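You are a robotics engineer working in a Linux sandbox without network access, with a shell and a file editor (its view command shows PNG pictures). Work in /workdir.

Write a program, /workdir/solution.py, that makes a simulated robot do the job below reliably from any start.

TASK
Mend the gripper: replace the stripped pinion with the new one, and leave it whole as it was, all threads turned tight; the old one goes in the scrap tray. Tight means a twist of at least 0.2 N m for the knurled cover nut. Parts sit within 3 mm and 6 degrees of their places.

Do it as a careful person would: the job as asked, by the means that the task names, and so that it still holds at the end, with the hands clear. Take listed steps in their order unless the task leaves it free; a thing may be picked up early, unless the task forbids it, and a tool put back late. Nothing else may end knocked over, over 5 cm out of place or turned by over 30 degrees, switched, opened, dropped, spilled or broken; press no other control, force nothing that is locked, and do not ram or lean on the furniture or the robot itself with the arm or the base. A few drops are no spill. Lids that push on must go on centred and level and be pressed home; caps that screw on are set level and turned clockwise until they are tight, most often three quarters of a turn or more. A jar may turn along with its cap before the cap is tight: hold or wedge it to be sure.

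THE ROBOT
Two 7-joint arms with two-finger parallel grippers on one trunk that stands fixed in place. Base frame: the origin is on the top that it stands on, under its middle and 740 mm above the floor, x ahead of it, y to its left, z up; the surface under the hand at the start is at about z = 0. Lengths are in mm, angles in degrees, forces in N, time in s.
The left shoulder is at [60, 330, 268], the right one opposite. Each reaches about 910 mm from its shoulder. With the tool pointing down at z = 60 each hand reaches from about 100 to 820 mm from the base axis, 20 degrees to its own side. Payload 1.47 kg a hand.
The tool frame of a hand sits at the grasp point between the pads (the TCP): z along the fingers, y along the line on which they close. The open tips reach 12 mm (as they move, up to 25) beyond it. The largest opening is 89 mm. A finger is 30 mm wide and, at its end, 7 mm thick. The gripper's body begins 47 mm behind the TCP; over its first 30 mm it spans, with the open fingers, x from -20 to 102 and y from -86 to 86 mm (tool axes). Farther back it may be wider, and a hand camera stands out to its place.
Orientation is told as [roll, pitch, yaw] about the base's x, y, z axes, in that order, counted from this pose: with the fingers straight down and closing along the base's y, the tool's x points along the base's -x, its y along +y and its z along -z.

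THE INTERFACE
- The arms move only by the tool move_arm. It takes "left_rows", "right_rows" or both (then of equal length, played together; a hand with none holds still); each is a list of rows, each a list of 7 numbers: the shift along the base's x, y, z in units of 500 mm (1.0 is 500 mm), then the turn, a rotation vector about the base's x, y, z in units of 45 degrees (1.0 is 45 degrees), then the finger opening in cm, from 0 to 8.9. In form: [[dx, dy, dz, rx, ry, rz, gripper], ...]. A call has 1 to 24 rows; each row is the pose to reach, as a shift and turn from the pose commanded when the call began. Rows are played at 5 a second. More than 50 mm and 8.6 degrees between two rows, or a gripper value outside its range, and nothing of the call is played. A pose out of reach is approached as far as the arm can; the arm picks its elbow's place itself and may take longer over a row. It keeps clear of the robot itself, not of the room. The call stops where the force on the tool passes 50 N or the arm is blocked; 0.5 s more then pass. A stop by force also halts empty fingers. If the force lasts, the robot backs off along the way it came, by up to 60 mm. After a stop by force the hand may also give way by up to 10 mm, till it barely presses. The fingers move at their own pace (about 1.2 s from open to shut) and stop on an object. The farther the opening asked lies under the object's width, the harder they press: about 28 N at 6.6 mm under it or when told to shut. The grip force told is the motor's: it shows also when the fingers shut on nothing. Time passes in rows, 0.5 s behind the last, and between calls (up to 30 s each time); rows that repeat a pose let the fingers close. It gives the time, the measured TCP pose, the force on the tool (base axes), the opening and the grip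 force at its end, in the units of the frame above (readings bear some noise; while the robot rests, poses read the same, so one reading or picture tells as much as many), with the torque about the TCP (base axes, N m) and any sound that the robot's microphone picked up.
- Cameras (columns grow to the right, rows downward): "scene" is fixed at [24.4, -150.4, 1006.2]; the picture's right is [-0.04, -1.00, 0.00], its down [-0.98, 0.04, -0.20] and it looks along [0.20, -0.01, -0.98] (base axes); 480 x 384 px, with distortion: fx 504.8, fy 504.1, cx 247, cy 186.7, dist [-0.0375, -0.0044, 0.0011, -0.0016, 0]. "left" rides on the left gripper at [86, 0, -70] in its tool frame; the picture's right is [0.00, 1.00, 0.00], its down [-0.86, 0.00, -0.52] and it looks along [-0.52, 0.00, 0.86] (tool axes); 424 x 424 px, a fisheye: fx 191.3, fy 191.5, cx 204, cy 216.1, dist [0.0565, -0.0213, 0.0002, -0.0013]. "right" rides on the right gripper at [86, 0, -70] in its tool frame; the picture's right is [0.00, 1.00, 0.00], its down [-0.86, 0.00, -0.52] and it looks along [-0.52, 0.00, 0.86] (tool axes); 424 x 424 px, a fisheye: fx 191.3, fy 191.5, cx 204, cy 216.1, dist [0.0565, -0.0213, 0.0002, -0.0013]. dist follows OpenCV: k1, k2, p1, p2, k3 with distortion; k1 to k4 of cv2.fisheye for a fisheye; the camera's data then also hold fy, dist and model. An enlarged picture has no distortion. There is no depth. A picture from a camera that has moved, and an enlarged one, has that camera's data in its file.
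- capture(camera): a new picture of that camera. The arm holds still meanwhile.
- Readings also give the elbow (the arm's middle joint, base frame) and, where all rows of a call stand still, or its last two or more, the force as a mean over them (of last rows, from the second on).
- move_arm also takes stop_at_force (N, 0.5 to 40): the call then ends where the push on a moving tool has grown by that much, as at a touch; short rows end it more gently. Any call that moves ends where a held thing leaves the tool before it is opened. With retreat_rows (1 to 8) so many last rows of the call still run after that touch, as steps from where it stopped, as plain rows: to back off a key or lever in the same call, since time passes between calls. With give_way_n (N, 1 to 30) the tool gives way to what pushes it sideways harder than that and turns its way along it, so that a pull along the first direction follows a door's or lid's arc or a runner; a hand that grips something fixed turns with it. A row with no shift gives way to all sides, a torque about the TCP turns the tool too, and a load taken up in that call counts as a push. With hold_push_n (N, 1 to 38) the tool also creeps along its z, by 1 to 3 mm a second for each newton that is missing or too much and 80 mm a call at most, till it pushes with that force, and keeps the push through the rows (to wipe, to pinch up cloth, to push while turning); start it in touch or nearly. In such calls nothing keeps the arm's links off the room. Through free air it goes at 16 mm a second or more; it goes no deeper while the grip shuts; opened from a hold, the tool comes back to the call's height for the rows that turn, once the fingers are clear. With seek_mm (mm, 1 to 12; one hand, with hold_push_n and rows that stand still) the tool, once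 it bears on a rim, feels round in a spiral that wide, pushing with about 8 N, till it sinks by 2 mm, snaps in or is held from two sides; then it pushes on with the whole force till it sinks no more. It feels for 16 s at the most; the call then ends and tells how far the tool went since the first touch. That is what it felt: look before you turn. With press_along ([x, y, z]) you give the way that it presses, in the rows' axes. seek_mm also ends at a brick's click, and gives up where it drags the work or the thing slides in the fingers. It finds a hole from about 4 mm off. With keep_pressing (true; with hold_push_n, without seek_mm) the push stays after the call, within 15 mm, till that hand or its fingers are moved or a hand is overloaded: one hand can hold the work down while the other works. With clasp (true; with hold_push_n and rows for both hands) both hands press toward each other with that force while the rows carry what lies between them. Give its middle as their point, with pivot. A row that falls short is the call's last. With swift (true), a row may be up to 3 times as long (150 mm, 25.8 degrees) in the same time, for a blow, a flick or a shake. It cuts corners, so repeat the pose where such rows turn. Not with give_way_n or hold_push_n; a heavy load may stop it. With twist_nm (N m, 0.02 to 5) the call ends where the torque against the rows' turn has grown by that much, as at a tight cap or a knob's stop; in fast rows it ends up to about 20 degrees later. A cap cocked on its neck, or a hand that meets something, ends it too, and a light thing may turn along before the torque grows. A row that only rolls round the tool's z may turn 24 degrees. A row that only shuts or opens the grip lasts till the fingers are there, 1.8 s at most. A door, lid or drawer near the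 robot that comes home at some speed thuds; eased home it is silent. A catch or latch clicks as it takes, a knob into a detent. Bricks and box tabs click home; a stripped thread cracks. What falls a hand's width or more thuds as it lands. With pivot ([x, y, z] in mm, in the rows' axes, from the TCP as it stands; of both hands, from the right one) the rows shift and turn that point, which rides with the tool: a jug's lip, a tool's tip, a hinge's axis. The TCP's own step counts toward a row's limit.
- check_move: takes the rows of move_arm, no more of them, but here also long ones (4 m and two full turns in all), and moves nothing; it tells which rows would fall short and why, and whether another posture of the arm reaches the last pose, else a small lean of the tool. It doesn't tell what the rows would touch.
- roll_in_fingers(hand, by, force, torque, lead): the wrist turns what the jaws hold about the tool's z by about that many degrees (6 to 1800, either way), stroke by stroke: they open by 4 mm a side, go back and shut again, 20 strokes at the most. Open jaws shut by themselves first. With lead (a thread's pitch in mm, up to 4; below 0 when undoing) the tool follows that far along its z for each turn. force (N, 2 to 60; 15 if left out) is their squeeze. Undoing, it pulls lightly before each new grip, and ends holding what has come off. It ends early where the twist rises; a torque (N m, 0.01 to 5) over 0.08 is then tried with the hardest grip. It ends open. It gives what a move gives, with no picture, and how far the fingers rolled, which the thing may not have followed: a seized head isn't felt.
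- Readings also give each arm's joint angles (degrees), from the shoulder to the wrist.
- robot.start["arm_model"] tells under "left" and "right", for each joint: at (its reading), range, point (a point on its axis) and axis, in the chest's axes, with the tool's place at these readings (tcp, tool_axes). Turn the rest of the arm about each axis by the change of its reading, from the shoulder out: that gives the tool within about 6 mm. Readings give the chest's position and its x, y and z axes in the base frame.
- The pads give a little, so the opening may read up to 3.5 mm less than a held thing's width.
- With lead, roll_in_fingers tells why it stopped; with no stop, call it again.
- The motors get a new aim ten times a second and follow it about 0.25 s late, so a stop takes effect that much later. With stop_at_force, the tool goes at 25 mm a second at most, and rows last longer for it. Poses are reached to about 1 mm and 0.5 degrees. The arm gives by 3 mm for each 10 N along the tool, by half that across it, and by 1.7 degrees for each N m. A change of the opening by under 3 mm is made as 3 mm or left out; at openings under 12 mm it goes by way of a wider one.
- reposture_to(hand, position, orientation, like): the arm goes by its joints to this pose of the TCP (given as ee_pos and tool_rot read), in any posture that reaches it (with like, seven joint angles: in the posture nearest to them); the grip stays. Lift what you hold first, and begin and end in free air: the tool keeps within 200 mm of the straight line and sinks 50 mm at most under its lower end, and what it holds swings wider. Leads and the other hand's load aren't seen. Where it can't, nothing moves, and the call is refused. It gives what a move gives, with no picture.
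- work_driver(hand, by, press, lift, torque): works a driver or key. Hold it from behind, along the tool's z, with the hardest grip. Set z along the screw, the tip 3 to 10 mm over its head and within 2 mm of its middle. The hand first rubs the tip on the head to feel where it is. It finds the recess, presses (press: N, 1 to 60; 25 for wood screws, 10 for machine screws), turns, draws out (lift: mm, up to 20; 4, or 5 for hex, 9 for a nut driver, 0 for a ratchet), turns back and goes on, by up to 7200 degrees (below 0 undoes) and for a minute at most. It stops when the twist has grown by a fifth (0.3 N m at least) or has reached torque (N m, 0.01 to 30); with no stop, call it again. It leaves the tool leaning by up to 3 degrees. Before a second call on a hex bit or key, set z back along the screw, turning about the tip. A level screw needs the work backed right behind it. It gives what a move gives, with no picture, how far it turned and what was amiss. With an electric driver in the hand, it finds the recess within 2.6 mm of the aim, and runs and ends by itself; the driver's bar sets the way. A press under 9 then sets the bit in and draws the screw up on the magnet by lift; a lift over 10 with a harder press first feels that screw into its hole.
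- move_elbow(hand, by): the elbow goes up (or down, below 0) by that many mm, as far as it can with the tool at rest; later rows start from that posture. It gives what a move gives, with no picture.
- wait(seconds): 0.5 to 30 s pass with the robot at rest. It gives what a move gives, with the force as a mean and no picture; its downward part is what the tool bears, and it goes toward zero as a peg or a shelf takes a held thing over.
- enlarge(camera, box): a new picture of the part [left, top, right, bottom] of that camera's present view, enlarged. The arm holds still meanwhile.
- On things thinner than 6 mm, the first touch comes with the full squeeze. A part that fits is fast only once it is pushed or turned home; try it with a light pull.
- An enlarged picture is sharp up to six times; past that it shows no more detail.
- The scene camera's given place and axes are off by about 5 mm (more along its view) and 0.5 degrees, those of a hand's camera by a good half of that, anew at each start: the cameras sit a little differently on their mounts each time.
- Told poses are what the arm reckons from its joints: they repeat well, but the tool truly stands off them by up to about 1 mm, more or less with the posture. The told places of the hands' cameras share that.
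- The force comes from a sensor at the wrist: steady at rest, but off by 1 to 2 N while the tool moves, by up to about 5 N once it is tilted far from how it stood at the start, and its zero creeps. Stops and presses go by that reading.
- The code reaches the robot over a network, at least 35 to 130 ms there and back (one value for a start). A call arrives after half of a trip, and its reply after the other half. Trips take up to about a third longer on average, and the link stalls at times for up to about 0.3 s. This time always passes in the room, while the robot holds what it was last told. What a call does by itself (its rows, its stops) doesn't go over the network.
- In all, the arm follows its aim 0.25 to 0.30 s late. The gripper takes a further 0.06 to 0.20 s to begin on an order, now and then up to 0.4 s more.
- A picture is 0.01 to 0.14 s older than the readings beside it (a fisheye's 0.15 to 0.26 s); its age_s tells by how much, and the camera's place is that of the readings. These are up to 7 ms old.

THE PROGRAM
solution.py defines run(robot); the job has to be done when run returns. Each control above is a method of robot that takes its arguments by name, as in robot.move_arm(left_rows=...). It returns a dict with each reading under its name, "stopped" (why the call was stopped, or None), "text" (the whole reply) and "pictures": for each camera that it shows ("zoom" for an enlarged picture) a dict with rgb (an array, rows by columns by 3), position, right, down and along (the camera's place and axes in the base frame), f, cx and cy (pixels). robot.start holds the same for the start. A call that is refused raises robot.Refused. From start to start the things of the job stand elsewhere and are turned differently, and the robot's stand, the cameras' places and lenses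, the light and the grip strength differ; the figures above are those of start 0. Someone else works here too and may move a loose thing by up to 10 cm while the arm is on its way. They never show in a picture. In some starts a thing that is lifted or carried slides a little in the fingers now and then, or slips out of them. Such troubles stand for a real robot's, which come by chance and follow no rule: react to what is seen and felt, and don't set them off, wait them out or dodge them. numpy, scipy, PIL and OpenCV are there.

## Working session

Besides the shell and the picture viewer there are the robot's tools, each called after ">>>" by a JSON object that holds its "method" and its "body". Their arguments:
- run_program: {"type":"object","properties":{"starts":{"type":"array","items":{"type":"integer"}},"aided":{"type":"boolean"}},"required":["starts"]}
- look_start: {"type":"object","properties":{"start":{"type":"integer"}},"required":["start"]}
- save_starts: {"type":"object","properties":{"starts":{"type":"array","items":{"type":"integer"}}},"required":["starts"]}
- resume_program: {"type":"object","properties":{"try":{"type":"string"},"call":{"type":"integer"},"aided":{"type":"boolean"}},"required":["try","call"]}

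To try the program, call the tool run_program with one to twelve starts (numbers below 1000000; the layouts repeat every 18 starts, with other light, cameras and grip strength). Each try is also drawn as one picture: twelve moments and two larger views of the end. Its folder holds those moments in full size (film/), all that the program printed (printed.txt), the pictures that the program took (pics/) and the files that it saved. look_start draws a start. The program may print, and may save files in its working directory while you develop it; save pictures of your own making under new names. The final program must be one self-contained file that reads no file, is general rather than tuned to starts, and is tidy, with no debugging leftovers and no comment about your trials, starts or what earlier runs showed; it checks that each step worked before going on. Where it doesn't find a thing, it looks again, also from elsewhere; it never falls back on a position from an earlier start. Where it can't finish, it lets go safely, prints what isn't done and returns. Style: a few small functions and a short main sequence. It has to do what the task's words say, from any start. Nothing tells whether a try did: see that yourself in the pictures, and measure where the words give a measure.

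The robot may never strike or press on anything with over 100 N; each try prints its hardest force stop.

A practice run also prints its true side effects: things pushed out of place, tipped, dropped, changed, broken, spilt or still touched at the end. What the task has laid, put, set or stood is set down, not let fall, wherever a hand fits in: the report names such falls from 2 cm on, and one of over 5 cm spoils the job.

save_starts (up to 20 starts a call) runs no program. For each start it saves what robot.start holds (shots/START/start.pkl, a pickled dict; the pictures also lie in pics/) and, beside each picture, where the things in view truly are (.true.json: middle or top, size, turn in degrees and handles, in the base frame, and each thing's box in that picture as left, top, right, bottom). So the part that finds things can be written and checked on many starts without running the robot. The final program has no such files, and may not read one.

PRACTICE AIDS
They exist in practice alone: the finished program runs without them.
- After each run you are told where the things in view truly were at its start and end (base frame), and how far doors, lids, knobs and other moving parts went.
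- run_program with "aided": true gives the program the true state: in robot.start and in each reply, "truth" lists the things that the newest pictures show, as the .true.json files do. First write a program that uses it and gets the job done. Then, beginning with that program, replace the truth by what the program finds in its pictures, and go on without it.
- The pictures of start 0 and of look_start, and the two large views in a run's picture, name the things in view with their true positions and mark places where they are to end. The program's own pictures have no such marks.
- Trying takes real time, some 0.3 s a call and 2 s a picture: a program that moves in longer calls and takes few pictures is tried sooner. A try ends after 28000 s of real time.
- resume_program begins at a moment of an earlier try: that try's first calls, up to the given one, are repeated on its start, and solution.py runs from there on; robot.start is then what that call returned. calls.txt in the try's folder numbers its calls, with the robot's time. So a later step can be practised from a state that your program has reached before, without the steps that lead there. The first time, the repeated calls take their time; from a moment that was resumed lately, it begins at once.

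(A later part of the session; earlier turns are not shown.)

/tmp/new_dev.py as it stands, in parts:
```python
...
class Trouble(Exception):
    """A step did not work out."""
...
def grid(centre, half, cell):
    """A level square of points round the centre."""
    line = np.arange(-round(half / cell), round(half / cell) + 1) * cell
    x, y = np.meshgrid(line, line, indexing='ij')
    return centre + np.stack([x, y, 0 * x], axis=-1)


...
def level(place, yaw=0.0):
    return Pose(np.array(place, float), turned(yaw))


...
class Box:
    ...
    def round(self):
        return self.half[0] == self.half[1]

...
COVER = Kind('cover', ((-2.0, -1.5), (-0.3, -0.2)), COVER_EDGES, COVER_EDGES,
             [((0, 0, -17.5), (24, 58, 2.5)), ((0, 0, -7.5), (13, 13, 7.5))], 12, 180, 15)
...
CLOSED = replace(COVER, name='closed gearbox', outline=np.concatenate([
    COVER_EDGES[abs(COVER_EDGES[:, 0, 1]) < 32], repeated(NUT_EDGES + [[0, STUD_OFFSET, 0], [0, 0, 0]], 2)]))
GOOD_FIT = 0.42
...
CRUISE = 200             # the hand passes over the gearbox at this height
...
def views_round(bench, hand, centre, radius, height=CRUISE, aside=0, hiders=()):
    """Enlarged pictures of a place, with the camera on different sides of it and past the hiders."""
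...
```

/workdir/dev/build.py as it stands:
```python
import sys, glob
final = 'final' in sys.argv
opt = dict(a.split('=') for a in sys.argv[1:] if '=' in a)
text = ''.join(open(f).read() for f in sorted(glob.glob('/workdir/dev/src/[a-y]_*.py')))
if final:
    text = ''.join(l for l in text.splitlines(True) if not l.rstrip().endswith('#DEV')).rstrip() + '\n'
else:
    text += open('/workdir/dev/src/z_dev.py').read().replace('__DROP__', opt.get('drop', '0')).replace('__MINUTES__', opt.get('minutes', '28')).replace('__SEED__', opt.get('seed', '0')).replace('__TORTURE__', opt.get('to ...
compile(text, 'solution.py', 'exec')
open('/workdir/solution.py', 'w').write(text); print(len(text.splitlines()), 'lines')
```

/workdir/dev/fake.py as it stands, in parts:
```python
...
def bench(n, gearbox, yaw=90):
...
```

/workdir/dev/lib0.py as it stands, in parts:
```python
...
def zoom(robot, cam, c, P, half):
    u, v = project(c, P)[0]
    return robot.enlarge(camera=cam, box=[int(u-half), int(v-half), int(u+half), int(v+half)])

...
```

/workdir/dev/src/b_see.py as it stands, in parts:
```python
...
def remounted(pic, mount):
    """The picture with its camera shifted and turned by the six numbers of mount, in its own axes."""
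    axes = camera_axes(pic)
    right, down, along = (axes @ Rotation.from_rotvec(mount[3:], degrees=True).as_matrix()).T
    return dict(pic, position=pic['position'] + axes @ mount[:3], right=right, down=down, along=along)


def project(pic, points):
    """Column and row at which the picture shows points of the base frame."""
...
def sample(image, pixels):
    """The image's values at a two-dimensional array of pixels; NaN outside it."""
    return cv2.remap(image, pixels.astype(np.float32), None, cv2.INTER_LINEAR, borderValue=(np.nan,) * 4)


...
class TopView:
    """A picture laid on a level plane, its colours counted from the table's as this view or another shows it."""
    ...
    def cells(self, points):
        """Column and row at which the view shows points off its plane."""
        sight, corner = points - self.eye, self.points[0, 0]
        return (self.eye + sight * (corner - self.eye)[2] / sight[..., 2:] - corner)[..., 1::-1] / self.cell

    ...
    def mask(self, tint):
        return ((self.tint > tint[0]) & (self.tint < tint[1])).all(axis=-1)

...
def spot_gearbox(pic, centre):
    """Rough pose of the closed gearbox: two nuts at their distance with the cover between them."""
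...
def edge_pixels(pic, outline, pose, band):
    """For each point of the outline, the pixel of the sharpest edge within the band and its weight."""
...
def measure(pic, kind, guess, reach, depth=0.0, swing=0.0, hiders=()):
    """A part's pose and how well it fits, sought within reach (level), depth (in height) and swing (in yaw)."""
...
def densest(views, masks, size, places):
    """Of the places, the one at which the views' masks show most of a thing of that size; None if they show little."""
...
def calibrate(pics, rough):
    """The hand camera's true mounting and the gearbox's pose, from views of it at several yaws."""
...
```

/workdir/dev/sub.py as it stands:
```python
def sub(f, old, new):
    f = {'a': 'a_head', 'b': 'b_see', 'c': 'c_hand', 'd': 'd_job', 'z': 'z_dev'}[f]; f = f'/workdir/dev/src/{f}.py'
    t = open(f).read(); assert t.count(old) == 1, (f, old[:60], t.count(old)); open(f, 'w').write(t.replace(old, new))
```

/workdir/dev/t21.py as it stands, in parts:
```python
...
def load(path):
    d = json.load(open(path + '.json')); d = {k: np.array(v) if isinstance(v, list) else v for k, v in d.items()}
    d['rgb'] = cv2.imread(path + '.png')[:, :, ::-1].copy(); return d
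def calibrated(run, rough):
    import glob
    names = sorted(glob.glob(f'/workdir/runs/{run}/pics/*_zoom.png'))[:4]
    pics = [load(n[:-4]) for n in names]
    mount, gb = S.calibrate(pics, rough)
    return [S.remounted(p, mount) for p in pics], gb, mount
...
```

```bash
cd /workdir/dev; sed -n 1,420p src/d_job.py
```

```text
# ---------------------------------------------------------------- looking round

def overviews(bench, hand, centre):
    """Pictures from high up: from over the centre first, then from places round it."""
    for shift in ([0, 0, 0], [0, -170, 0], [0, 170, 0], [150, -170, 0], [150, 170, 0], [-100, 0, 0]):
        poses = [level(at_height(centre + shift, z), yaw) * level([ahead, 0, 0])
                 for yaw, ahead, z in product((0, 45, -45, 90, -90), (86, 0), (HIGH + 50, HIGH))]
        stops = [hand.stop_at(pose) for pose in poses if STRETCH - 30 < span(pose.place, hand.shoulder) < REACH[1]]
        try:
            travel(bench, hand, [stop for stop in stops if abs(hand.winding(stop)) < WRIST])
        except NoWay:
            continue
        yield hand.look()


def find_gearbox(bench):
    """Its rough pose: from the first pictures, or else from new ones."""
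    ahead = np.array([300.0, 0, 0])
    first = bench.robot.start['pictures']
    for pic in chain((first[name] for name in ('left', 'right', 'scene')),
                     *(overviews(bench, hand, ahead + [0, 150 * hand.sign, 0]) for hand in bench.hands)):
        pose = spot_gearbox(pic, ahead)
        if pose:
            return pose
    raise Trouble('the gripper to be mended is not to be seen')


def views_round(bench, hand, centre, radius, height=CRUISE, aside=0, hiders=()):
    """Enlarged pictures of a place, with the camera on different sides of it and past the hiders."""
    pics, outward = [], (centre - hand.shoulder) * FLAT
    easier = 75 * np.sign(STRETCH - span(outward, 0)) * outward / span(outward, 0)
    for winding, rise in ((-110, 40), (-35, 0), (40, 30), (115, 0)):
        yaw = hand.easy_yaw(centre) + winding
        poses = [level(at_height(centre + share * easier, z + rise), yaw + off) * level([0, y, 0])
                 for share, y, z, off in product((0, 1, 2), (aside, -aside, 0), (height, CRUISE), (0, 20, -20, 40))]
        with suppress(NoWay):
            travel(bench, hand, [hand.stop_at(pose) for pose in poses if hand.reaches(pose.place)
                                 and in_sight(pose(CAMERA_PLACE), centre[None], hiders).all()])
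            pics.append(hand.look(centre, radius))
    return pics


def survey(bench):
    """Finds everything, chooses the arm that does the work and calibrates its camera."""
    for hand in bench.hands:
        hand.follow(with_height(hand.stop, HIGH + 70))
    bench.gearbox = find_gearbox(bench)
    if not bench.worker.reaches(bench.gearbox.place, STUD_OFFSET):
        bench.worker, bench.helper = bench.helper, bench.worker
    hand = bench.worker
    park(bench, bench.helper)
    for overview in overviews(bench, hand, bench.gearbox.place):
        bench.gearbox = spot_gearbox(overview, bench.gearbox.place) or bench.gearbox
        bench.leaflet = spot_leaflet(overview, bench.gearbox.place) or bench.leaflet
        bench.notice(overview)
        if bench.tray and bench.leaflet:
            break
    if not bench.tray:
        raise Trouble('the scrap tray is not to be seen')
    hand.fingers(60)
    hand.mount, bench.gearbox = calibrate(views_round(bench, hand, bench.gearbox.place, 75), bench.gearbox)
    hand.slack = 5
    dev_log('CAL', hand.mount, bench.gearbox.place, bench.gearbox.yaw, 'tray', bench.tray.pose.place, 'leaflet', bench.leaflet and bench.leaflet.pose.place)  #DEV
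    bench.list_parts()
    bench.notice(remounted(overview, hand.mount))


def sees(hand, part, reach):
    """Looks closely at where the part should be; true, and its pose is taken, if it stands there."""
    kind = part.kind
    pic = hand.look(part.pose.place - kind.height / 2 * UP, kind.half[1] + reach + 8)
    pose, score = measure(pic, kind, part.pose, reach, swing=min(kind.period / 2, 11.25))
    if score < GOOD_FIT or (kind is NUT and score < measure(pic, FLIPPED_NUT, pose, 5)[1]):
        return False
    part.pose = pose
    return True


def sits_at(hand, part, place):
    """Lets go of the part and looks closely at it; true if it sits at that place on the gearbox."""
    hand.open_for(part)
    hand.rise(50)
    pic = hand.look(place, part.kind.half[1] + 16)
    pose, score = measure(pic, part.kind, level(place, part.pose.yaw), 4, depth=14, swing=min(part.kind.period / 2, 6))
    if score > GOOD_FIT:
        part.pose = pose
    sight = (place - pic['position']) / np.linalg.norm(place - pic['position'])
    across, along = np.linalg.norm(np.cross(pose.place - place, sight)), (pose.place - place) @ sight
    dev_log('SITS', part.kind.name, 'across', across, 'along', along)  #DEV
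    if score < GOOD_FIT or across > 2 or abs(along) > 4:
        return False
    part.pose = level(place, pose.yaw)
    return True


def colour_masks(bench, hand, part, centre, radius, **viewpoint):
    """Views of a place from several sides, and where each shows the part's colour on no other part."""
    pics = views_round(bench, hand, centre, radius, **viewpoint)
    if len(pics) < 2:
        raise NoWay(f'the {hand.side} camera cannot be brought round the {part.kind.name}')
    table = TopView(hand.look(), centre).table
    views = [TopView(pic, centre, 1.2 * radius, radius / 120, table) for pic in pics]
    others = [Box(box.pose, np.add(box.half, 1.5)).corners() for other in bench.parts
              if other.pose and other is not part and bench.cover not in (part, other)
              for box in boxes_at(other.pose, other.kind.solids)]
    paper = [Box(bench.leaflet.pose, np.add(LEAFLET_HALF, 5))] if bench.leaflet else []
    tint = np.add(part.kind.tint, [[0, 0], [bench.in_tray(centre), 0]])    # the tray reddens what lies in it
    return views, [view.mask(tint) & ~view.mask(TRAY_TINT) & ~view.silhouette(others) & view.in_sight(paper, down_to=0)
                   for view in views]


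def locate(bench, hand, part):
    """Looks from afar, then closely, round where the part should be; true, and its pose is taken, if it lies there."""
    kind, centre = part.kind, at_height(part.pose.place, 50)
    places = (grid(centre * FLAT, 125, 5).reshape(-1, 1, 3) + np.arange(5, 125, 5)[:, None] * UP).reshape(-1, 3)
    places = places[np.all([box.distance(places) > 9 for box in bench.posts + [bench.leaflet] if box], axis=0)]
    centre = densest(*colour_masks(bench, hand, part, centre, 160), 2 * kind.half[1], places)
    if centre is None:
        return False
    hiders = [box for box in bench.hiders(part) if box.distance(centre) > 0]
    views, masks = colour_masks(bench, hand, part, centre, 1.3 * kind.half[1] + 20,
                                height=centre[2] + 90, aside=120, hiders=hiders)
    pose = lying_pose(views, masks, hiders, kind, centre, bench.floor(centre))
    part.pose = pose or part.pose
    return bool(pose)


def guesses(bench, hand, part):
    """Where to look for a part: where it was, wherever a wider view shows something like it, and on the gearbox."""
    centre = bench.gearbox.place
    if part.pose:
        centre = part.pose.place
        yield part.pose
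    for pic in chain(overviews(bench, hand, centre), overviews(bench, hand, bench.gearbox.place)):
        bench.notice(pic)
        yield from bench.sightings(pic, part)[:2]
    yield part.seat


# ---------------------------------------------------------------- handling

def square_grips(bench, hand, part):
    """The stops at which the upright hand takes the standing part, the best first: the cover lengthwise if it can."""
    def stops(step, backs):
        poses = any_yaw(part.pose.place + part.kind.grip * UP, step, part.pose.yaw)
        return ranked(bench, hand, [pose * level([back, 0, 0]) for back in backs for pose in poses], but=part)

    if part is bench.cover:
        yield from stops(180, [0])
    yield from stops(7.5, [0, -6] if part is bench.new else [0])


def righting(body, kind, hold, leans=LEANS):
    """How near to upright a hand with these points can stand a part that is held so; its lean and height then."""
    options = []
    for lean in leans:
        pose, fingers = leaning(lean) * hold, leaning(lean)(body)[:, 2].min()
        fall = kind.lowest(pose) - fingers
        options.append((pose.tilt + 0.05 * abs(lean) + 5 * max(fall - 12, 0), lean, -fingers - min(fall, 0)))
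    return min(options)


def leaning_grips(bench, hand, part, anyhow=0):
    """The stops at which the hand takes the part as it lies; first those that right it.

    They go across its handle; with anyhow, at any yaw and up to that far off the middle of the pads.
    """
    handle, body = boxes_at(part.pose, [part.handle])[0], hand.body_points()
    across, along, axis = handle.pose.turn.as_matrix().T
    lines = turned(np.arange(0, 360, 7.5)).apply([0, 1, 0])
    skews = abs(lines @ axis) if handle.round else np.linalg.norm(np.cross(lines, across), axis=1)
    yaws = np.arange(0, 360, 15) if anyhow and handle.round else 7.5 * np.flatnonzero(skews < skews.min() + 0.15)
    shifts = ((-anyhow, 6), (anyhow, 6), (0, 6)) if anyhow else ((0, 0), (0, 6))
    poses = []
    for end, lean, (aside, extra) in product([0] if handle.round else [-38, 0, 38], (0, -20, 20, -30, 40, 60), shifts):
        point = handle.pose.place + end * along
        sink = leaning(lean)([[15, 0, -25], [-15, 0, -25]])[:, 2].min()
        offset = leaning(lean) * level([aside - 15 * np.sin(np.radians(lean)), 0, 14 + extra])
        offset.place[2] = max(offset.place[2], handle.corners()[:, 2].min() + 2 - point[2] - sink)
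        poses += [level(point, yaw) * offset for yaw in yaws]

    def effort(stop):
        hold = pose_at(stop).inverse() * part.pose
        return max(righting(body, part.kind, hold)[0], 20) // 15, hold.tilt // 15

    def is_untried(stop):
        return all(np.linalg.norm(stop - tried) > 15 for tried in bench.tried_grips)

    yield from sorted(filter(is_untried, ranked(bench, hand, poses, but=part)), key=effort)


def close_in(hand, goal):
    """Advances the open fingers to the stop or until they touch; false if that is well short of it."""
    hand.follow(backed(goal, 30))
    if not hand.follow(goal, step=4, stop_at_force=6):
        return True
    near = np.linalg.norm((hand.stop - goal)[:3]) < 7
    hand.follow(backed(hand.stop, 2 if near else 40))
    return near


def reach_for(bench, hand, part):
    """Brings the open fingers round the standing part; false if it does not stand where it was thought to."""
    def grips():
        return chain(square_grips(bench, hand, part), leaning_grips(bench, hand, part))

    part.makeshift = None
    hand.open_for(part)
    with suppress(NoWay):
        travel(bench, hand, (with_height(backed(stop, 50), CRUISE) for stop in grips()))
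        if sees(hand, part, 16):
            seen = part.pose
            goal = travel(bench, hand, grips(), hover=50, but=part)
            return sees(hand, part, 5) and close_in(hand, moved_to(goal, goal[:3] + part.pose.place - seen.place))
    return False


def reach_for_fallen(bench, hand, part):
    """The same for a part that has been seen to lie any way up, on the table or on something."""
    kind, pose = part.kind, part.pose
    if pose.tilt < 15 and kind.lowest(pose) < bench.floor(pose.place) + 3:
        part.pose = bench.standing(kind, pose.place, pose.yaw)
        if reach_for(bench, hand, part):
            return True
        part.pose = pose
    handles = [kind.solids[-1], kind.bulk] if pose.tilt < 40 and kind is not NUT else [kind.bulk]
    for anyhow, part.makeshift in product((0, 8, 12), handles):
        hand.open_for(part)
        with suppress(NoWay):
            goal = travel(bench, hand, leaning_grips(bench, hand, part, anyhow), hover=50, but=part)
            bench.tried_grips.append(goal)
            return close_in(hand, goal)
    raise NoWay(f'the {hand.side} hand cannot get at the {kind.name}')


def lift(hand, part):
    """Draws the gripped part up, the way the hand came; false if a light pull does not free it."""
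    hold = hand.pose.inverse() * part.pose
    hand.load, hand.hold = part, Pose(hold.place * [1, 0, 1], hold.turn)
    start, way = hand.stop, 45 if hand.stop[4] else part.kind.entry + 7
    if hand.is_held_back() or hand.follow(backed(hand.stop, way), step=4, stop_at_force=12):
        hand.follow(start, step=4, stop_at_force=12)
        hand.load = None
    return hand.load is part


def grab(hand, part):
    """Shuts the fingers on the part and lifts it; if it does not come, the hand draws back without it."""
    start = hand.stop
    with suppress(Slipped):
        if hand.shut_on(part) and lift(hand, part):
            return True
    hand.fingers(max(hand.width, part.width) + 2 * hand.slack)
    hand.back_away(start)
    return False


def pick_up(bench, hand, part):
    """Tries to pick the part up from about where it is thought to be."""
    for _ in range(TRIES):
        if part.pose.tilt > 0.1 or not reach_for(bench, hand, part):
            believed = part.pose
            bench.notice(hand.look())
            if part.pose is not believed and hand.reaches(part.pose.place):
                continue
            if not hand.reaches(part.pose.place) or not locate(bench, hand, part):
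                break
            if not reach_for_fallen(bench, hand, part):
                continue
        if grab(hand, part):
            break


def take(bench, hand, part):
    """Finds the part and picks it up. What lies out of the hand's reach, the other arm brings nearer."""
    for guess in islice(guesses(bench, hand, part), 2 * TRIES):
        part.pose = guess
        if hand is bench.worker and not hand.reaches(guess.place):
            with_helper(bench, part, set_between)
        with suppress(NoWay):
            pick_up(bench, hand, part)
        if hand.load is part:
            return
    raise Trouble(f'the {part.kind.name} could not be picked up')


def carry(bench, hand, part, deliver):
    """Takes the part and delivers it. One that is lost on the way is taken again, and stood up if it had toppled."""
    for _ in range(2 * TRIES):
        with suppress(Slipped):
            if hand.load is not part:
                take(bench, hand, part)
            if (part.makeshift or hand.hold.tilt > 4) and deliver is not to_tray:
                set_aside(bench, hand)
            elif deliver(bench, hand):
                return
    raise Trouble(f'the {part.kind.name} could not be brought to its place')


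def with_helper(bench, part, deliver):
    withdraw(bench, bench.worker)
    carry(bench, bench.helper, part, deliver)
    withdraw(bench, bench.helper)
    park(bench, bench.helper)


def hover_over(bench, hand, spots, height, but=None, leans=LEANS):
    """Brings the held part that high over the first of the spots on which it can be stood; returns the stop there."""
    _, lean, depth = righting(hand.body_points(with_load=False), hand.load.kind, hand.hold, leans)
    offset = Pose(-at_height((leaning(lean) * hand.hold)(hand.load.kind.bulk[0]), -depth), pitched(lean))
    stops = (ranked(bench, hand, [pose * offset for pose in any_yaw(spot)], but)[:12 if lean else 6] for spot in spots)
    return travel(bench, hand, chain.from_iterable(stops), height, but)


def set_down(bench, hand, goal):
    """Lowers the held part until it touches and lets go; true if it is then seen standing there."""
    hand.follow(raised(goal, 16), step=28)
    if not hand.follow(raised(goal, -15), step=1.5, stop_at_force=3):
        raise Trouble(f'the {hand.load.kind.name} does not come to stand')
    part = hand.release()
    part.pose = bench.standing(part.kind, part.pose.place, part.pose.yaw)
    hand.back_away(hand.stop)
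    return sees(hand, part, 10)


def free_spots(bench, hands, near):
    """Places on the table that these hands reach with ease, with much room and near that place, the best first."""
    spots = grid(at_height(bench.gearbox.place, 0), 400, 20).reshape(-1, 3)
    apart = [span(spots, hand.pose.place) > 270 for hand in bench.hands if not hand.load]
    spots = spots[np.all([spots[:, 0] > 90, *apart, *(hand.reaches(spots, 35) for hand in hands)], axis=0)]
    cramped = sum(np.maximum(STRETCH - span(spots, hand.shoulder), 0) for hand in hands)
    short_of_tray = in_sight(at_height(near, 0), spots, [bench.tray])
    merit = np.minimum(bench.room(spots), 110) - 0.1 * span(spots, near) - 0.2 * cramped + 30 * short_of_tray
    return spots[np.argsort(-merit)[:80:8]]


def set_aside(bench, hand, hands=None):
    for _ in range(TRIES):
        goal = hover_over(bench, hand, free_spots(bench, hands or [hand], hand.pose.place), LOW)
        bench.notice(hand.look())
        if bench.gaps(hand, [goal]).min() > 0:
            return set_down(bench, hand, goal)
    raise Trouble(f'there is no room for the {hand.load.kind.name}')


def set_between(bench, hand):
    return set_aside(bench, hand, bench.hands)


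def is_scrapped(bench, hand):
    """Whether a view from above shows the old pinion in the tray."""
    for pic in islice(overviews(bench, hand, bench.tray.pose.place), 2):
        bench.notice(pic)
        if any(bench.in_tray(pose.place) for pose in bench.sightings(pic, bench.old)):
            return True
    return False


def to_tray(bench, hand):
    for _ in range(TRIES):
        spots = [at_height(bench.tray.pose([x, y, 0]), TRAY_FLOOR) for x, y in product((0, 15, -15), (0, 30, -30))]
        goal = hover_over(bench, hand, [spot for spot in spots if hand.reaches(spot)], 100, but=bench.tray, leans=[0])
        bench.tray = spot_tray(hand.look(), goal[:3]) or bench.tray
        if bench.in_tray((pose_at(goal) * hand.hold)(bench.old.kind.bulk[0]), 26):
            return set_down(bench, hand, goal) or is_scrapped(bench, hand)
    raise Trouble('the scrap tray is not to be found')


def see_hold(hand):
    """Measures how the part lies in the fingers; false if it does not show upright."""
    kind, guess = hand.load.kind, hand.pose * hand.hold
    pic = hand.look(guess.place - kind.height / 2 * UP, kind.half[1] + 14)
    pose, score = measure(pic, replace(kind, outline=kind.shaded), guess, 4, depth=8, swing=4 * (kind is COVER),
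                          hiders=boxes_at(hand.pose, hand.solids()[:2]))
    dev_log('HOLD', hand.hold.place, hand.hold.yaw, '->', (hand.pose.inverse() * pose).place, (hand.pose.inverse() * pose).yaw)  #DEV
    if score > GOOD_FIT:
        hold = hand.pose.inverse() * pose
        hand.hold = level(hold.place, hold.yaw)
    return score > GOOD_FIT


def touch_down(hand, goal):
    """Lowers the held part until it touches; returns how far over the goal the hand then is."""
    hand.follow(with_height(hand.stop, goal[2] - 5), step=1.2, stop_at_force=5)
    dev_log('TOUCH', hand.load.kind.name, 'off', hand.stop - goal)  #DEV
    return hand.stop[2] - goal[2]


def feel_home(hand, goal):
    """Lowers the held part, feeling for its shaft or studs and for the gaps of the racks; true if it goes on."""
    kind = hand.load.kind
    if touch_down(hand, goal) > 0.65 * kind.entry:
        hand.seek()
        dev_log('SEEK', kind.name, 'off', hand.stop - goal)  #DEV
    for yaw in (4, -8, 12, -16, 20):
        if kind is NEW_PINION and abs(hand.stop[2] - goal[2] - RACK_HEIGHT) < 3:
            hand.follow(hand.stop_for(hand.pose * hand.hold * level(2 * UP, yaw)))
            touch_down(hand, goal)
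    return hand.stop[2] - goal[2] < 0.65 * kind.entry


def put_on(bench, hand, fit):
    """Brings the held part over its seat and fits it from there; if that fails, the part is set aside."""
    part, kind = hand.load, hand.load.kind
    seats = any_yaw(part.seat.place, max(kind.period, 15), part.seat.yaw)
    stops = ranked(bench, hand, [seat * hand.hold.inverse() for seat in seats])
    hovers = [raised(stop, kind.entry + 16) for stop in stops
              if abs(hand.winding(stop)) < WRIST - FIRST_TURN * (kind is NUT)
              and bench.gaps(hand, [stop], with_load=False).min() > 0]
    if hovers:
        hover = travel(bench, hand, hovers)
        seat = level(part.seat.place, (pose_at(hover) * hand.hold).yaw)
        for _ in range(3):
            if not see_hold(hand):
                break
            goal = hand.stop_for(seat)
            hand.follow(raised(goal, kind.entry + 8))
            hand.follow(raised(goal, kind.entry + 3))
            if fit(hand, goal):
                return True
```

```bash
cd /workdir/dev; sed -n 420,900p src/d_job.py
```

```text
                return True
            hand.follow(with_height(hand.stop, hover[2]), step=8)
    set_aside(bench, hand)
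    return False


def to_seat(bench, hand):
    """Puts the held pinion or cover on; true if it is then seen to sit there."""
    part = hand.load
    return put_on(bench, hand, feel_home) and sits_at(hand, hand.release(), part.seat.place)


# ---------------------------------------------------------------- the nuts

def new_grip(bench, nut, turns, direction):
    """Grips the nut, so many turns up its thread, wound back for a stroke in that direction; returns its length."""
    hand = bench.worker
    top = at_height(nut.seat.place, COVER_TOP + THREAD_PITCH * np.clip(turns, 0, THREAD_TURNS))
    nut.pose = level(top)
    hand.open_for(nut)
    hand.roll(-direction * hand.roll_room(-direction, bench.posts))
    hand.follow(moved_to(hand.stop, top + NUT.grip * UP))
    stroke = hand.roll_room(direction, bench.posts)
    if not hand.shut_on(nut) or stroke < 55:
        raise Trouble('the nut cannot be turned')
    return stroke


def unscrew(bench, nut):
    """Turns the nut until a light pull lifts it, and keeps it in the fingers."""
    hand, turns = bench.worker, 0.0
    if not any(reach_for(bench, hand, nut) for _ in range(TRIES)):
        raise Trouble('the nut cannot be gripped')
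    while turns < 2 * THREAD_TURNS:
        stroke = new_grip(bench, nut, turns, 1)
        hand.roll(stroke)
        turns += stroke / 360
        nut.pose = level(hand.pose.place - NUT.grip * UP)
        if turns > THREAD_TURNS - 0.1 and lift(hand, nut):
            return
    raise Trouble('the nut does not come off')


def start_thread(hand, goal):
    """Feels the held nut onto its stud and gives it a first turn; lets go, and is true, if it withstands a pull."""
    touch_down(hand, goal)
    hand.seek()
    dev_log('SEEK nut off', hand.stop - goal)  #DEV
    hand.follow(hand.stop_for(hand.pose * hand.hold * level(np.zeros(3), -FIRST_TURN)))
    if not hand.is_held_back():
        return False
    nut = hand.release()
    hand.follow(moved_to(hand.stop, nut.seat.place + NUT.grip * UP))
    return True


def to_stud(bench, hand):
    return put_on(bench, hand, start_thread)


def run_down(bench, nut):
    """Turns the started nut until it bears on the cover; false if it never does."""
    hand, turns = bench.worker, THREAD_TURNS
    while turns > -2:
        stroke = new_grip(bench, nut, turns, -1)
        hand.rise(-THREAD_PITCH)
        if hand.roll(-stroke, twist_nm=0.13):
            dev_log('BEARS in the stroke from', turns)  #DEV
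            return True
        turns -= stroke / 360
    return False


def tighten(bench, nut):
    """Turns the nut until the pads slip, then grips it anew; true if it withstands a tight twist."""
    hand = bench.worker
    hand.roll(54 - new_grip(bench, nut, 0, -1), twist_nm=TOO_TIGHT)
    hand.open_for(nut)
    hand.rest()
    idle = hand.twist
    hand.shut_on(nut)
    hand.rest()
    dev_log('TWIST idle', idle, 'gripped', hand.twist)  #DEV
    return hand.roll(-48, pace=4, twist_nm=max(TIGHT + idle - hand.twist, 0.1))


def fit_nut(bench, nut):
    """Puts the nut on and screws it down; true if it ends on the cover and tight."""
    hand = bench.worker
    for _ in range(TRIES):
        carry(bench, hand, nut, to_stud)
        tight = run_down(bench, nut) and any(tighten(bench, nut) for _ in range(TRIES))
        if sits_at(hand, nut, at_height(nut.seat.place, COVER_TOP)):
            return tight
        with suppress(Slipped):
            unscrew(bench, nut)
    return False


# ---------------------------------------------------------------- the jaws

def is_in_place(bench, jaw):
    """Brings the open fingers over a jaw of the gearbox; true if it is seen not to have slid."""
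    hand, jaw.pose = bench.worker, jaw.seat
    hand.fingers(60)
    travel(bench, hand, ranked(bench, hand, any_yaw(at_height(jaw.seat.place, CRUISE), 180, jaw.seat.yaw)))
    return sees(hand, jaw, 12) and abs(jaw.seat.inverse()(jaw.pose.place)[1]) < JAW_PLAY


def push_back(hand, jaw):
    """Shuts the fingers round the place of the jaw below them, which slides it there."""
    start = hand.stop
    if close_in(hand, moved_to(start, jaw.seat([0, JAW_SLANT, JAW.grip]))):
        hand.fingers(0)
        hand.fingers(60)
    hand.follow(start)


def set_jaws(bench):
    """Pushes back the jaws that have slid; true if both are then in their places."""
    untouched = True
    for jaw in bench.jaws:
        if not is_in_place(bench, jaw):
            dev_log('JAW off', jaw.seat.inverse()(jaw.pose.place))  #DEV
            push_back(bench.worker, jaw)
            untouched = False
    return untouched or all(is_in_place(bench, jaw) for jaw in bench.jaws)


# ---------------------------------------------------------------- the job

def take_off_nuts(bench):
    for nut in bench.nuts:
        with suppress(Slipped):
            unscrew(bench, nut)
        carry(bench, bench.worker, nut, set_aside)


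def take_off_cover(bench):
    carry(bench, bench.worker, bench.cover, set_aside)


def scrap_old_pinion(bench):
    try:
        carry(bench, bench.worker, bench.old, to_tray)
    except NoWay:
        carry(bench, bench.worker, bench.old, set_between)
        with_helper(bench, bench.old, to_tray)


def fit_new_pinion(bench):
    carry(bench, bench.worker, bench.new, to_seat)


def time_racks(bench):
    """If the new pinion meshes a tooth off, so that it keeps a jaw from its place, it is fitted anew."""
    for _ in range(3):
        if set_jaws(bench):
            return
        carry(bench, bench.worker, bench.new, set_aside)
        set_jaws(bench)
        fit_new_pinion(bench)


def fit_cover(bench):
    carry(bench, bench.worker, bench.cover, to_seat)


def fit_nuts(bench):
    if not all([fit_nut(bench, nut) for nut in bench.nuts]):
        raise Trouble('a nut does not get tight')


def check_tray(bench):
    if not is_scrapped(bench, bench.worker):
        scrap_old_pinion(bench)


def check_jaws(bench):
    if not set_jaws(bench):
        raise Trouble('a jaw is off its place')


def let_go(bench):
    """Sets down whatever is still held and takes the hands away."""
    for hand in bench.hands:
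        try:
            if hand.load:
                set_aside(bench, hand)
            if hand is bench.worker and bench.gearbox:
                hand.fingers(min(hand.width + 10, 89))
                withdraw(bench, hand)
        except (Trouble, bench.robot.Refused) as trouble:
            print(f'The {hand.side} hand could not be taken away: {trouble}')


def run(robot):
    robot = DevRobot(robot)  #DEV
    bench = Bench(robot)
    steps = [survey, take_off_nuts, take_off_cover, scrap_old_pinion, fit_new_pinion, time_racks, fit_cover, fit_nuts,
             check_tray, check_jaws]
    try:
        while steps:
            dev_log('==== STEP', steps[0].__name__)  #DEV
            steps[0](bench)
            steps.pop(0)
    except (Trouble, robot.Refused) as trouble:
        dev_trace()  #DEV
        print(f'Stopped: {trouble}. Not done:', ', '.join(step.__name__.replace('_', ' ') for step in steps))
    let_go(bench)
```

```bash
cd /workdir/dev; cat fake.py | head -30; cat > t30.py <<'EOF'
from t21 import *
import glob, time, sys
run = '/workdir/runs/048_start200/pics/'
pics = [load(n[:-4]) for n in sorted(glob.glob(run + '*zoom.png'))]
rough = S.level([296.5, -80, 101], 90)
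for reach, depth, swing in ((10,6,2),(20,12,3),(24,14,3)):
    t=time.time()
    print(reach, [(p.place.round(1).tolist(), round(p.yaw, 1), round(s, 2)) for p, s in (S.measure(pic, S.CLOSED, rough, reach=reach, depth=depth, swing=swing) for pic in pics)], time.time()-t)
m = S.measure
S.measure = lambda pic, kind, guess, **k: m(pic, kind, guess, reach=20, depth=12, swing=3)
mount, gb = S.calibrate(pics, rough)
print(mount, gb.place, gb.yaw)
print([(p.place.round(1).tolist(), round(p.yaw, 1), round(s, 2)) for p, s in (m(S.remounted(pic, mount), S.CLOSED, gb, reach=4, depth=4, swing=1) for pic in pics)])
EOF
python3 t30.py; grep -h CAL /workdir/runs/04*/log.txt | cut -c1-130 | head -50
```

```text
import pickle, os, numpy as np
os.chdir('/tmp')
import importlib.util
spec = importlib.util.spec_from_file_location('S', '/workdir/solution.py'); S = importlib.util.module_from_spec(spec)
import sys; sys.modules['S'] = S; spec.loader.exec_module(S)
class Fake:
    class Refused(Exception): pass
    def __init__(s, n): s.start = pickle.load(open(f'/workdir/shots/{n}/start.pkl', 'rb'))
def bench(n, gearbox, yaw=90):
    b = S.Bench(Fake(n)); b.gearbox = S.level([*gearbox, 101], yaw); b.list_parts()
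    pic = b.robot.start['pictures']
    for name in ('scene', 'left'):
        b.tray = S.spot_tray(pic[name], b.gearbox.place) or b.tray
        b.leaflet = S.spot_leaflet(pic[name], b.gearbox.place) or b.leaflet
    for h in b.hands: h.slack = 5
    return b
10 [([297.3, -80.1, 107.6], np.float64(90.1), np.float64(0.7)), ([303.0, -87.4, 108.0], np.float64(90.0), np.float64(0.69)), ([306.7, -81.8, 99.7], np.float64(90.6), np.float64(0.37)), ([305.8, -77.3, 99.3], np.float64(90.5), np.float64(0.34))] 4.298349618911743
20 [([297.3, -80.1, 107.6], np.float64(90.1), np.float64(0.7)), ([303.0, -87.4, 108.0], np.float64(90.0), np.float64(0.69)), ([311.9, -83.5, 107.9], np.float64(90.1), np.float64(0.75)), ([310.6, -74.2, 107.7], np.float64(90.0), np.float64(0.66))] 8.312852382659912
24 [([297.4, -80.1, 107.5], np.float64(90.1), np.float64(0.7)), ([303.0, -87.5, 108.1], np.float64(90.0), np.float64(0.69)), ([311.9, -83.4, 107.8], np.float64(90.1), np.float64(0.75)), ([310.6, -74.2, 107.8], np.float64(90.0), np.float64(0.66))] 9.429228067398071
[-1.81  3.2   9.84  0.03  0.16  0.13] [305.03 -79.77 101.  ] 90.01503297441428
[([305.2, -79.8, 100.6], np.float64(90.1), np.float64(0.7)), ([304.9, -79.9, 101.2], np.float64(89.9), np.float64(0.69)), ([305.1, -79.7, 101.0], np.float64(90.0), np.float64(0.75)), ([305.1, -79.8, 101.0], np.float64(89.9), np.float64(0.66))]
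CAL [ 2.16  1.43  0.72 -0.1  -0.21 -0.15] [ 304.85 -179.36  101.  ] 90.12 tray [222.92  -2.12  14.  ] leaflet [ 516.87 -123.    11
CAL [ 0.31 -2.91 -5.46 -0.05 -0.13 -0.12] [303.99  19.7  101.  ] 90.12 tray [235.68 317.82  14.  ] leaflet [557.28 -20.36 119.14]
CAL [-0.83 -1.99 -3.61 -0.35 -0.21 -0.01] [305.04 -79.97 101.  ] 89.64 tray [231.14 184.5   14.  ] leaflet [559.41 -19.37 119.14]
CAL [ 0.21  1.63  2.6  -0.13  0.09  0.04] [ 355.31 -129.54  101.  ] 89.93 tray [517.54 119.45  14.  ] leaflet [ 584.06 -211.1   11
CAL [-5.08  1.14  1.54  0.2   0.03  0.1 ] [ 205.51 -230.16  101.  ] -89.91 tray [134.32 -79.93  14.  ] leaflet [ 481.15 -132.79  1
CAL [-2.34  0.22 -5.27 -0.15 -0.05 -0.06] [254.56 -30.59 101.  ] 90.21 tray [203.61 146.42  14.  ] leaflet [495.07 -41.29 119.14]
CAL [ 1.34 -3.94  1.69 -0.26 -0.13 -0.09] [ 203.85 -179.92  101.  ] -90.46 tray [228.5 105.   14. ] leaflet [ 461.7  -242.67  119.
CAL [-1.09  0.82  4.58 -0.12  0.01  0.02] [307.54 -88.5  101.  ] -44.72 tray [166.79 136.23  14.  ] leaflet [551.44  24.22 119.14]
CAL [-5.18 -0.11 -2.07 -0.23 -0.11  0.03] [307.17 -88.2  101.  ] 134.92 tray [151.4 116.3  14. ] leaflet [558.62  19.81 119.14]
CAL [-0.92 -1.92 -2.38  0.12 -0.2  -0.07] [ 255.02 -229.35  101.  ] 89.98 tray [346.32  36.89  14.  ] leaflet [ 488.64 -336.44  11
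CAL [ 3.92  1.72 -4.78  0.15 -0.21 -0.25] [254.89 -29.94 101.  ] 90.05 tray [176.39 122.53  14.  ] leaflet [506.37 -37.   119.14]
CAL [ 0.97 -0.34 -2.71 -0.38  0.05 -0.  ] [ 255.04 -129.9   101.  ] 89.84 tray [354.95 -33.38  14.  ] leaflet [ 527.85 -193.91  11
CAL [ 0.9   2.31  2.71  0.05 -0.1  -0.02] [ 355.29 -129.59  101.  ] 89.92 tray [517.54 119.45  14.  ] leaflet [ 584.06 -211.1   11
CAL [-4.13  0.02 -0.17 -0.11  0.11  0.12] [ 304.8  -180.31  101.  ] 90.03 tray [225.98  -0.08  14.  ] leaflet [ 517.02 -122.69  11
CAL [ 2.87  2.59 -0.67 -0.23  0.09  0.02] [304.83  20.27 101.  ] -90.0 tray [229.21 315.5   14.  ] leaflet [552.44 -28.5  119.14]
CAL [-2.49  2.03 -2.38  0.32 -0.04  0.09] [305.08 -79.59 101.  ] 89.99 tray [229.6  181.41  14.  ] leaflet [562.89 -17.32 119.14]
CAL [ 1.72  1.2  -4.64  0.23  0.16  0.04] [ 354.79 -130.35  101.  ] 89.89 tray [521.97 111.51  14.  ] leaflet [ 587.9  -217.06  11
CAL [-1.98  1.58 -1.57  0.04  0.18  0.17] [ 204.81 -230.09  101.  ] 89.75 tray [135.82 -84.68  14.  ] leaflet [ 477.72 -137.99  11
CAL [-0.56  1.77 -5.06 -0.21  0.06  0.14] [ 205.09 -180.17  101.  ] 89.9 tray [226.   98.5  14. ] leaflet [ 461.93 -244.61  119.14
CAL [-0.74  0.56  0.53  0.01 -0.09 -0.03] [254.86 -30.28 101.  ] 89.98 tray [298.19 115.06  14.  ] leaflet [519.24  53.35 119.14]
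CAL [ 2.41 -0.86  2.67  0.02  0.15  0.11] [255.21 -29.87 101.  ] 89.8 tray [283.7 152.9  14. ] leaflet [519.86   0.21 119.14]
CAL [-0.56  0.51 -0.3   0.08 -0.06  0.08] [307.7  -88.38 101.  ] -44.96 tray [174.39 134.82  14.  ] leaflet [556.74  23.69 119.14]
CAL [ 2.04 -3.17  0.92 -0.21 -0.02 -0.02] [ 254.64 -230.02  101.  ] 90.06 tray [344.83  33.92  14.  ] leaflet [ 485.76 -343.95  11
CAL [-3.02 -0.73 -2.13  0.04 -0.08 -0.04] [ 254.7  -129.87  101.  ] 89.8 tray [356.15 -28.46  14.  ] leaflet [ 529.55 -189.74  119
CAL [-2.31  1.73 -7.29  0.16  0.24  0.03] [304.74  19.9  101.  ] 90.15 tray [235.24 315.47  14.  ] leaflet [554.35 -19.43 119.14]
CAL [-0.67 -2.39  1.19  0.12 -0.18 -0.09] [307.41 -88.74 101.  ] -44.98 tray [174.71 137.52  14.  ] leaflet [554.94  29.22 119.14]
CAL [ 2.35  1.77 -6.82  0.06  0.21  0.2 ] [ 255.12 -229.74  101.  ] -90.14 tray [344.38  24.73  14.  ] leaflet [ 484.77 -342.98  1
CAL [ 0.12 -0.4   1.06  0.11  0.26  0.07] [ 354.94 -130.53  101.  ] -89.94 tray [521.55 116.26  14.  ] leaflet [ 586.18 -214.78  1
CAL [-2.2   2.1  -7.22  0.28  0.2   0.15] [304.62  19.9  101.  ] 90.01 tray [235.51 315.73  14.  ] leaflet [554.19 -19.03 119.14]
CAL [-1.32  0.91  0.56 -0.27  0.43  0.18] [304.56 -80.02 101.  ] 90.19 tray [224.57 177.24  14.  ] leaflet [556.06 -24.94 119.14]
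CAL [0.6  0.09 1.05 0.25 0.08 0.08] [ 355.07 -130.41  101.  ] -90.0 tray [521.6  116.27  14.  ] leaflet [ 586.18 -214.78  119.14]
CAL [-0.81 -1.53 -4.62 -0.32 -0.23 -0.06] [254.73 -29.88 101.  ] 90.03 tray [204.45 146.95  14.  ] leaflet [495.41 -40.61 119.14]
```

```bash
cd /workdir/dev; cat > e49.py <<'EOF'
from sub import sub
sub('b', '''def calibrate(pics, rough):
    """The hand camera's true mounting and the gearbox's pose, from views of it at several yaws."""
    fits = [measure(pic, CLOSED, rough, reach=10, depth=6, swing=2) for pic in pics]
    views = [(pic, edge_pixels(pic, CLOSED.outline, pose, 0.5))
             for pic, (pose, score) in zip(pics, fits) if score > GOOD_FIT]
    if len(views) < 3:
        raise Trouble('the gearbox does not show clearly from close by')

    def gearbox''', '''def calibrate(views, rough):
    """The hand camera's true mounting and the gearbox's pose, from pictures of it at several yaws and its edges."""
    def gearbox''')
sub('d', '''def survey(bench):
''', '''def gearbox_views(bench, hand):
    """Three or more close pictures that show the gearbox clearly, each with the edges found in it."""
    views = []
    for height in (CRUISE, CRUISE + 30, CRUISE + 60):
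        for pic in views_round(bench, hand, bench.gearbox.place, 80, height):
            pose, score = measure(pic, CLOSED, bench.gearbox, reach=24, depth=14, swing=3)
            if score > GOOD_FIT:
                views.append((pic, edge_pixels(pic, CLOSED.outline, pose, 0.5)))
        if len(views) >= 3:
            return views
    raise Trouble('the gearbox does not show clearly from close by')


def survey(bench):
''')
sub('d', "calibrate(views_round(bench, hand, bench.gearbox.place, 75), bench.gearbox)", "calibrate(gearbox_views(bench, hand), bench.gearbox)")
EOF
python3 e49.py; python3 build.py final; ls /workdir/runs/048_start215/pics | grep png | tail -22; sed -n '300,392p' /workdir/runs/048_start215/calls.txt | cut -c1-150 | grep -v check_move | tail -50
```

```text
1609 lines
370_zoom.png
377_zoom.png
385_zoom.png
387_left.png
396_left.png
403_left.png
411_left.png
420_left.png
429_left.png
438_left.png
445_left.png
452_left.png
459_left.png
467_left.png
474_left.png
482_zoom.png
484_left.png
491_zoom.png
499_zoom.png
506_zoom.png
513_zoom.png
515_left.png
310 416.2 s wait
311 416.2 s capture
314 422.2 s move_arm
316 427.1 s move_arm
317 428.4 s reposture_to
319 429.3 s move_arm
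320 430.6 s reposture_to
321 431.7 s wait
322 431.7 s enlarge
323 433.1 s reposture_to
326 438.1 s move_arm
327 439.4 s reposture_to
329 440.3 s move_arm
330 441.4 s wait
331 441.4 s enlarge
334 446.4 s move_arm
336 447.3 s move_arm
337 448.3 s wait
338 448.4 s enlarge
341 453.4 s move_arm
343 454.3 s move_arm
344 455.3 s wait
345 455.4 s enlarge
346 456.4 s wait
347 456.5 s capture
350 462.3 s move_arm
352 466.8 s move_arm
354 467.6 s move_arm
355 468.7 s wait
356 468.7 s capture
359 474.0 s move_arm
361 474.9 s move_arm
362 475.9 s wait
363 476.0 s capture
366 481.4 s move_arm
368 482.2 s move_arm
369 483.3 s wait
370 483.3 s capture
373 489.3 s move_arm
375 491.4 s move_arm
377 492.2 s move_arm
378 493.3 s wait
379 493.3 s capture
382 499.8 s move_arm
384 501.3 s move_arm
386 503.3 s move_arm
387 504.4 s wait
388 504.4 s capture
391 509.8 s move_arm
392 510.9 s reposture_to
```

```bash
cd /workdir/dev; cat > t31.py <<'EOF'
from t21 import *
import glob, sys, time
rng = np.random.default_rng(0)
for run in sorted(glob.glob('/workdir/runs/048_start*'))[int(sys.argv[1])::2]:
    names = sorted(glob.glob(run + '/pics/*_zoom.png'))[:4]
    pics = [load(n[:-4]) for n in names]
    first = names[0].split('/')[-1][:3]
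    overs = [n for n in sorted(glob.glob(run + '/pics/*_left.png') + glob.glob(run + '/pics/*_right.png')) if n.split('/')[-1][:3] < first]
    rough = None
    for n in overs: rough = S.spot_gearbox(load(n[:-4]), np.array([300., 0, 0])) or rough
    fits = [S.measure(pic, S.CLOSED, rough, reach=24, depth=14, swing=3) for pic in pics]
    views = [(pic, S.edge_pixels(pic, S.CLOSED.outline, p, 0.5)) for pic, (p, s) in zip(pics, fits) if s > S.GOOD_FIT]
    mount, gb = S.calibrate(views, rough)
    print(run[-3:], rough.place, [round(float(s), 2) for _, s in fits], mount, gb.place, round(gb.yaw, 2), flush=True)
EOF
(OMP_NUM_THREADS=1 python3 t31.py 0 > t31a.txt 2>&1 &) ; echo started
```

```text
started
```

```bash
cd /workdir/dev; ls /workdir/runs/048_start215/pics | grep png | awk -F_ '$1>290' | tr '\n' ' '; cat > t32.py <<'EOF'
from t21 import *
import glob
run = '/workdir/runs/048_start215/pics/'
names = [n for n in sorted(glob.glob(run + '*.png')) if 352 <= int(n.split('/')[-1][:3]) <= 397]
print(names)
zs = [load(n[:-4]) for n in names if 'zoom' in n]
wide = load(run + '387_left')
centre = np.array([385., -28, 50])
table = S.TopView(wide, centre).table
views = [S.TopView(p, centre, 192, 160/120, table) for p in zs]
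tint = np.add(S.COVER.tint, [[0, 0], [1, 0]])
masks = [v.mask(tint) & ~v.mask(S.TRAY_TINT) for v in views]
tiles = []
for p, v, m in zip(zs, views, masks):
    im = np.nan_to_num(S.sample(p['rgb'].astype(np.float32), S.project(p, v.points))).astype(np.uint8)[::-1, ::-1, ::-1].copy()
    mm = im.copy(); mm[m[::-1, ::-1]] = (0, 255, 0)
    tiles.append(np.vstack([im, mm]))
    c = v.cells(np.array([402., -28, 28])); print(v.tint[int(c[1]) - 3:int(c[1]) + 4:2, int(c[0])].tolist())
cv2.imwrite('/workdir/dev/m215b.png', cv2.resize(np.hstack(tiles), None, fx=1.3, fy=1.3))
places = (S.grid(centre * S.FLAT, 125, 5).reshape(-1, 1, 3) + np.arange(5, 125, 5)[:, None] * S.UP).reshape(-1, 3)
print(S.densest(views, masks, 116, places))
pl = np.resize(places, (len(places) // 100 + 1, 100, 3))
for size in (116, 80, 48):
    bl = [cv2.GaussianBlur(m.astype(np.float32), (0, 0), size / 4 / views[0].cell) for m in masks]
    votes = np.nan_to_num([S.sample(m, v.cells(pl)).ravel() for v, m in zip(views, bl)])
    b = np.sqrt(votes).sum(0).argmax(); print(size, pl.reshape(-1, 3)[b], votes[:, b])
EOF
python3 t32.py
```

```text
291_zoom.png 299_zoom.png 301_left.png 310_zoom.png 318_zoom.png 325_zoom.png 332_zoom.png 334_left.png 349_left.png 361_zoom.png 370_zoom.png 377_zoom.png 385_zoom.png 387_left.png 396_left.png 403_left.png 411_left.png 420_left.png 429_left.png 438_left.png 445_left.png 452_left.png 459_left.png 467_left.png 474_left.png 482_zoom.png 484_left.png 491_zoom.png 499_zoom.png 506_zoom.png 513_zoom.png 515_left.png ['/workdir/runs/048_start215/pics/361_zoom.png', '/workdir/runs/048_start215/pics/370_zoom.png', '/workdir/runs/048_start215/pics/377_zoom.png', '/workdir/runs/048_start215/pics/385_zoom.png', '/workdir/runs/048_start215/pics/387_left.png', '/workdir/runs/048_start215/pics/396_left.png']
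[[0.41364574432373047, -0.42128467559814453], [0.4245719909667969, -0.4658088684082031], [-0.33249902725219727, -0.42871856689453125], [-0.5920062065124512, -0.4635200500488281]]
[[-0.5932321548461914, -0.4875507354736328], [-0.7143950462341309, -0.5166945457458496], [-0.6537644863128662, -0.509737491607666], [-0.6580207347869873, -0.49908018112182617]]
[[-0.47472620010375977, -0.5352389812469482], [-0.6870970726013184, -0.5299491882324219], [-0.6685070991516113, -0.5112829208374023], [-0.6600337028503418, -0.5007309913635254]]
[[-0.6671631336212158, -0.5201416015625], [-0.6100940704345703, -0.48932981491088867], [-0.6210746765136719, -0.48276519775390625], [-0.6225571632385254, -0.46945953369140625]]
None
116 [400. -28.  35.] [0.27 0.16 0.19 0.16]
80 [400. -28.  35.] [0.41 0.27 0.32 0.27]
48 [400. -28.  35.] [0.67 0.49 0.59 0.51]
```

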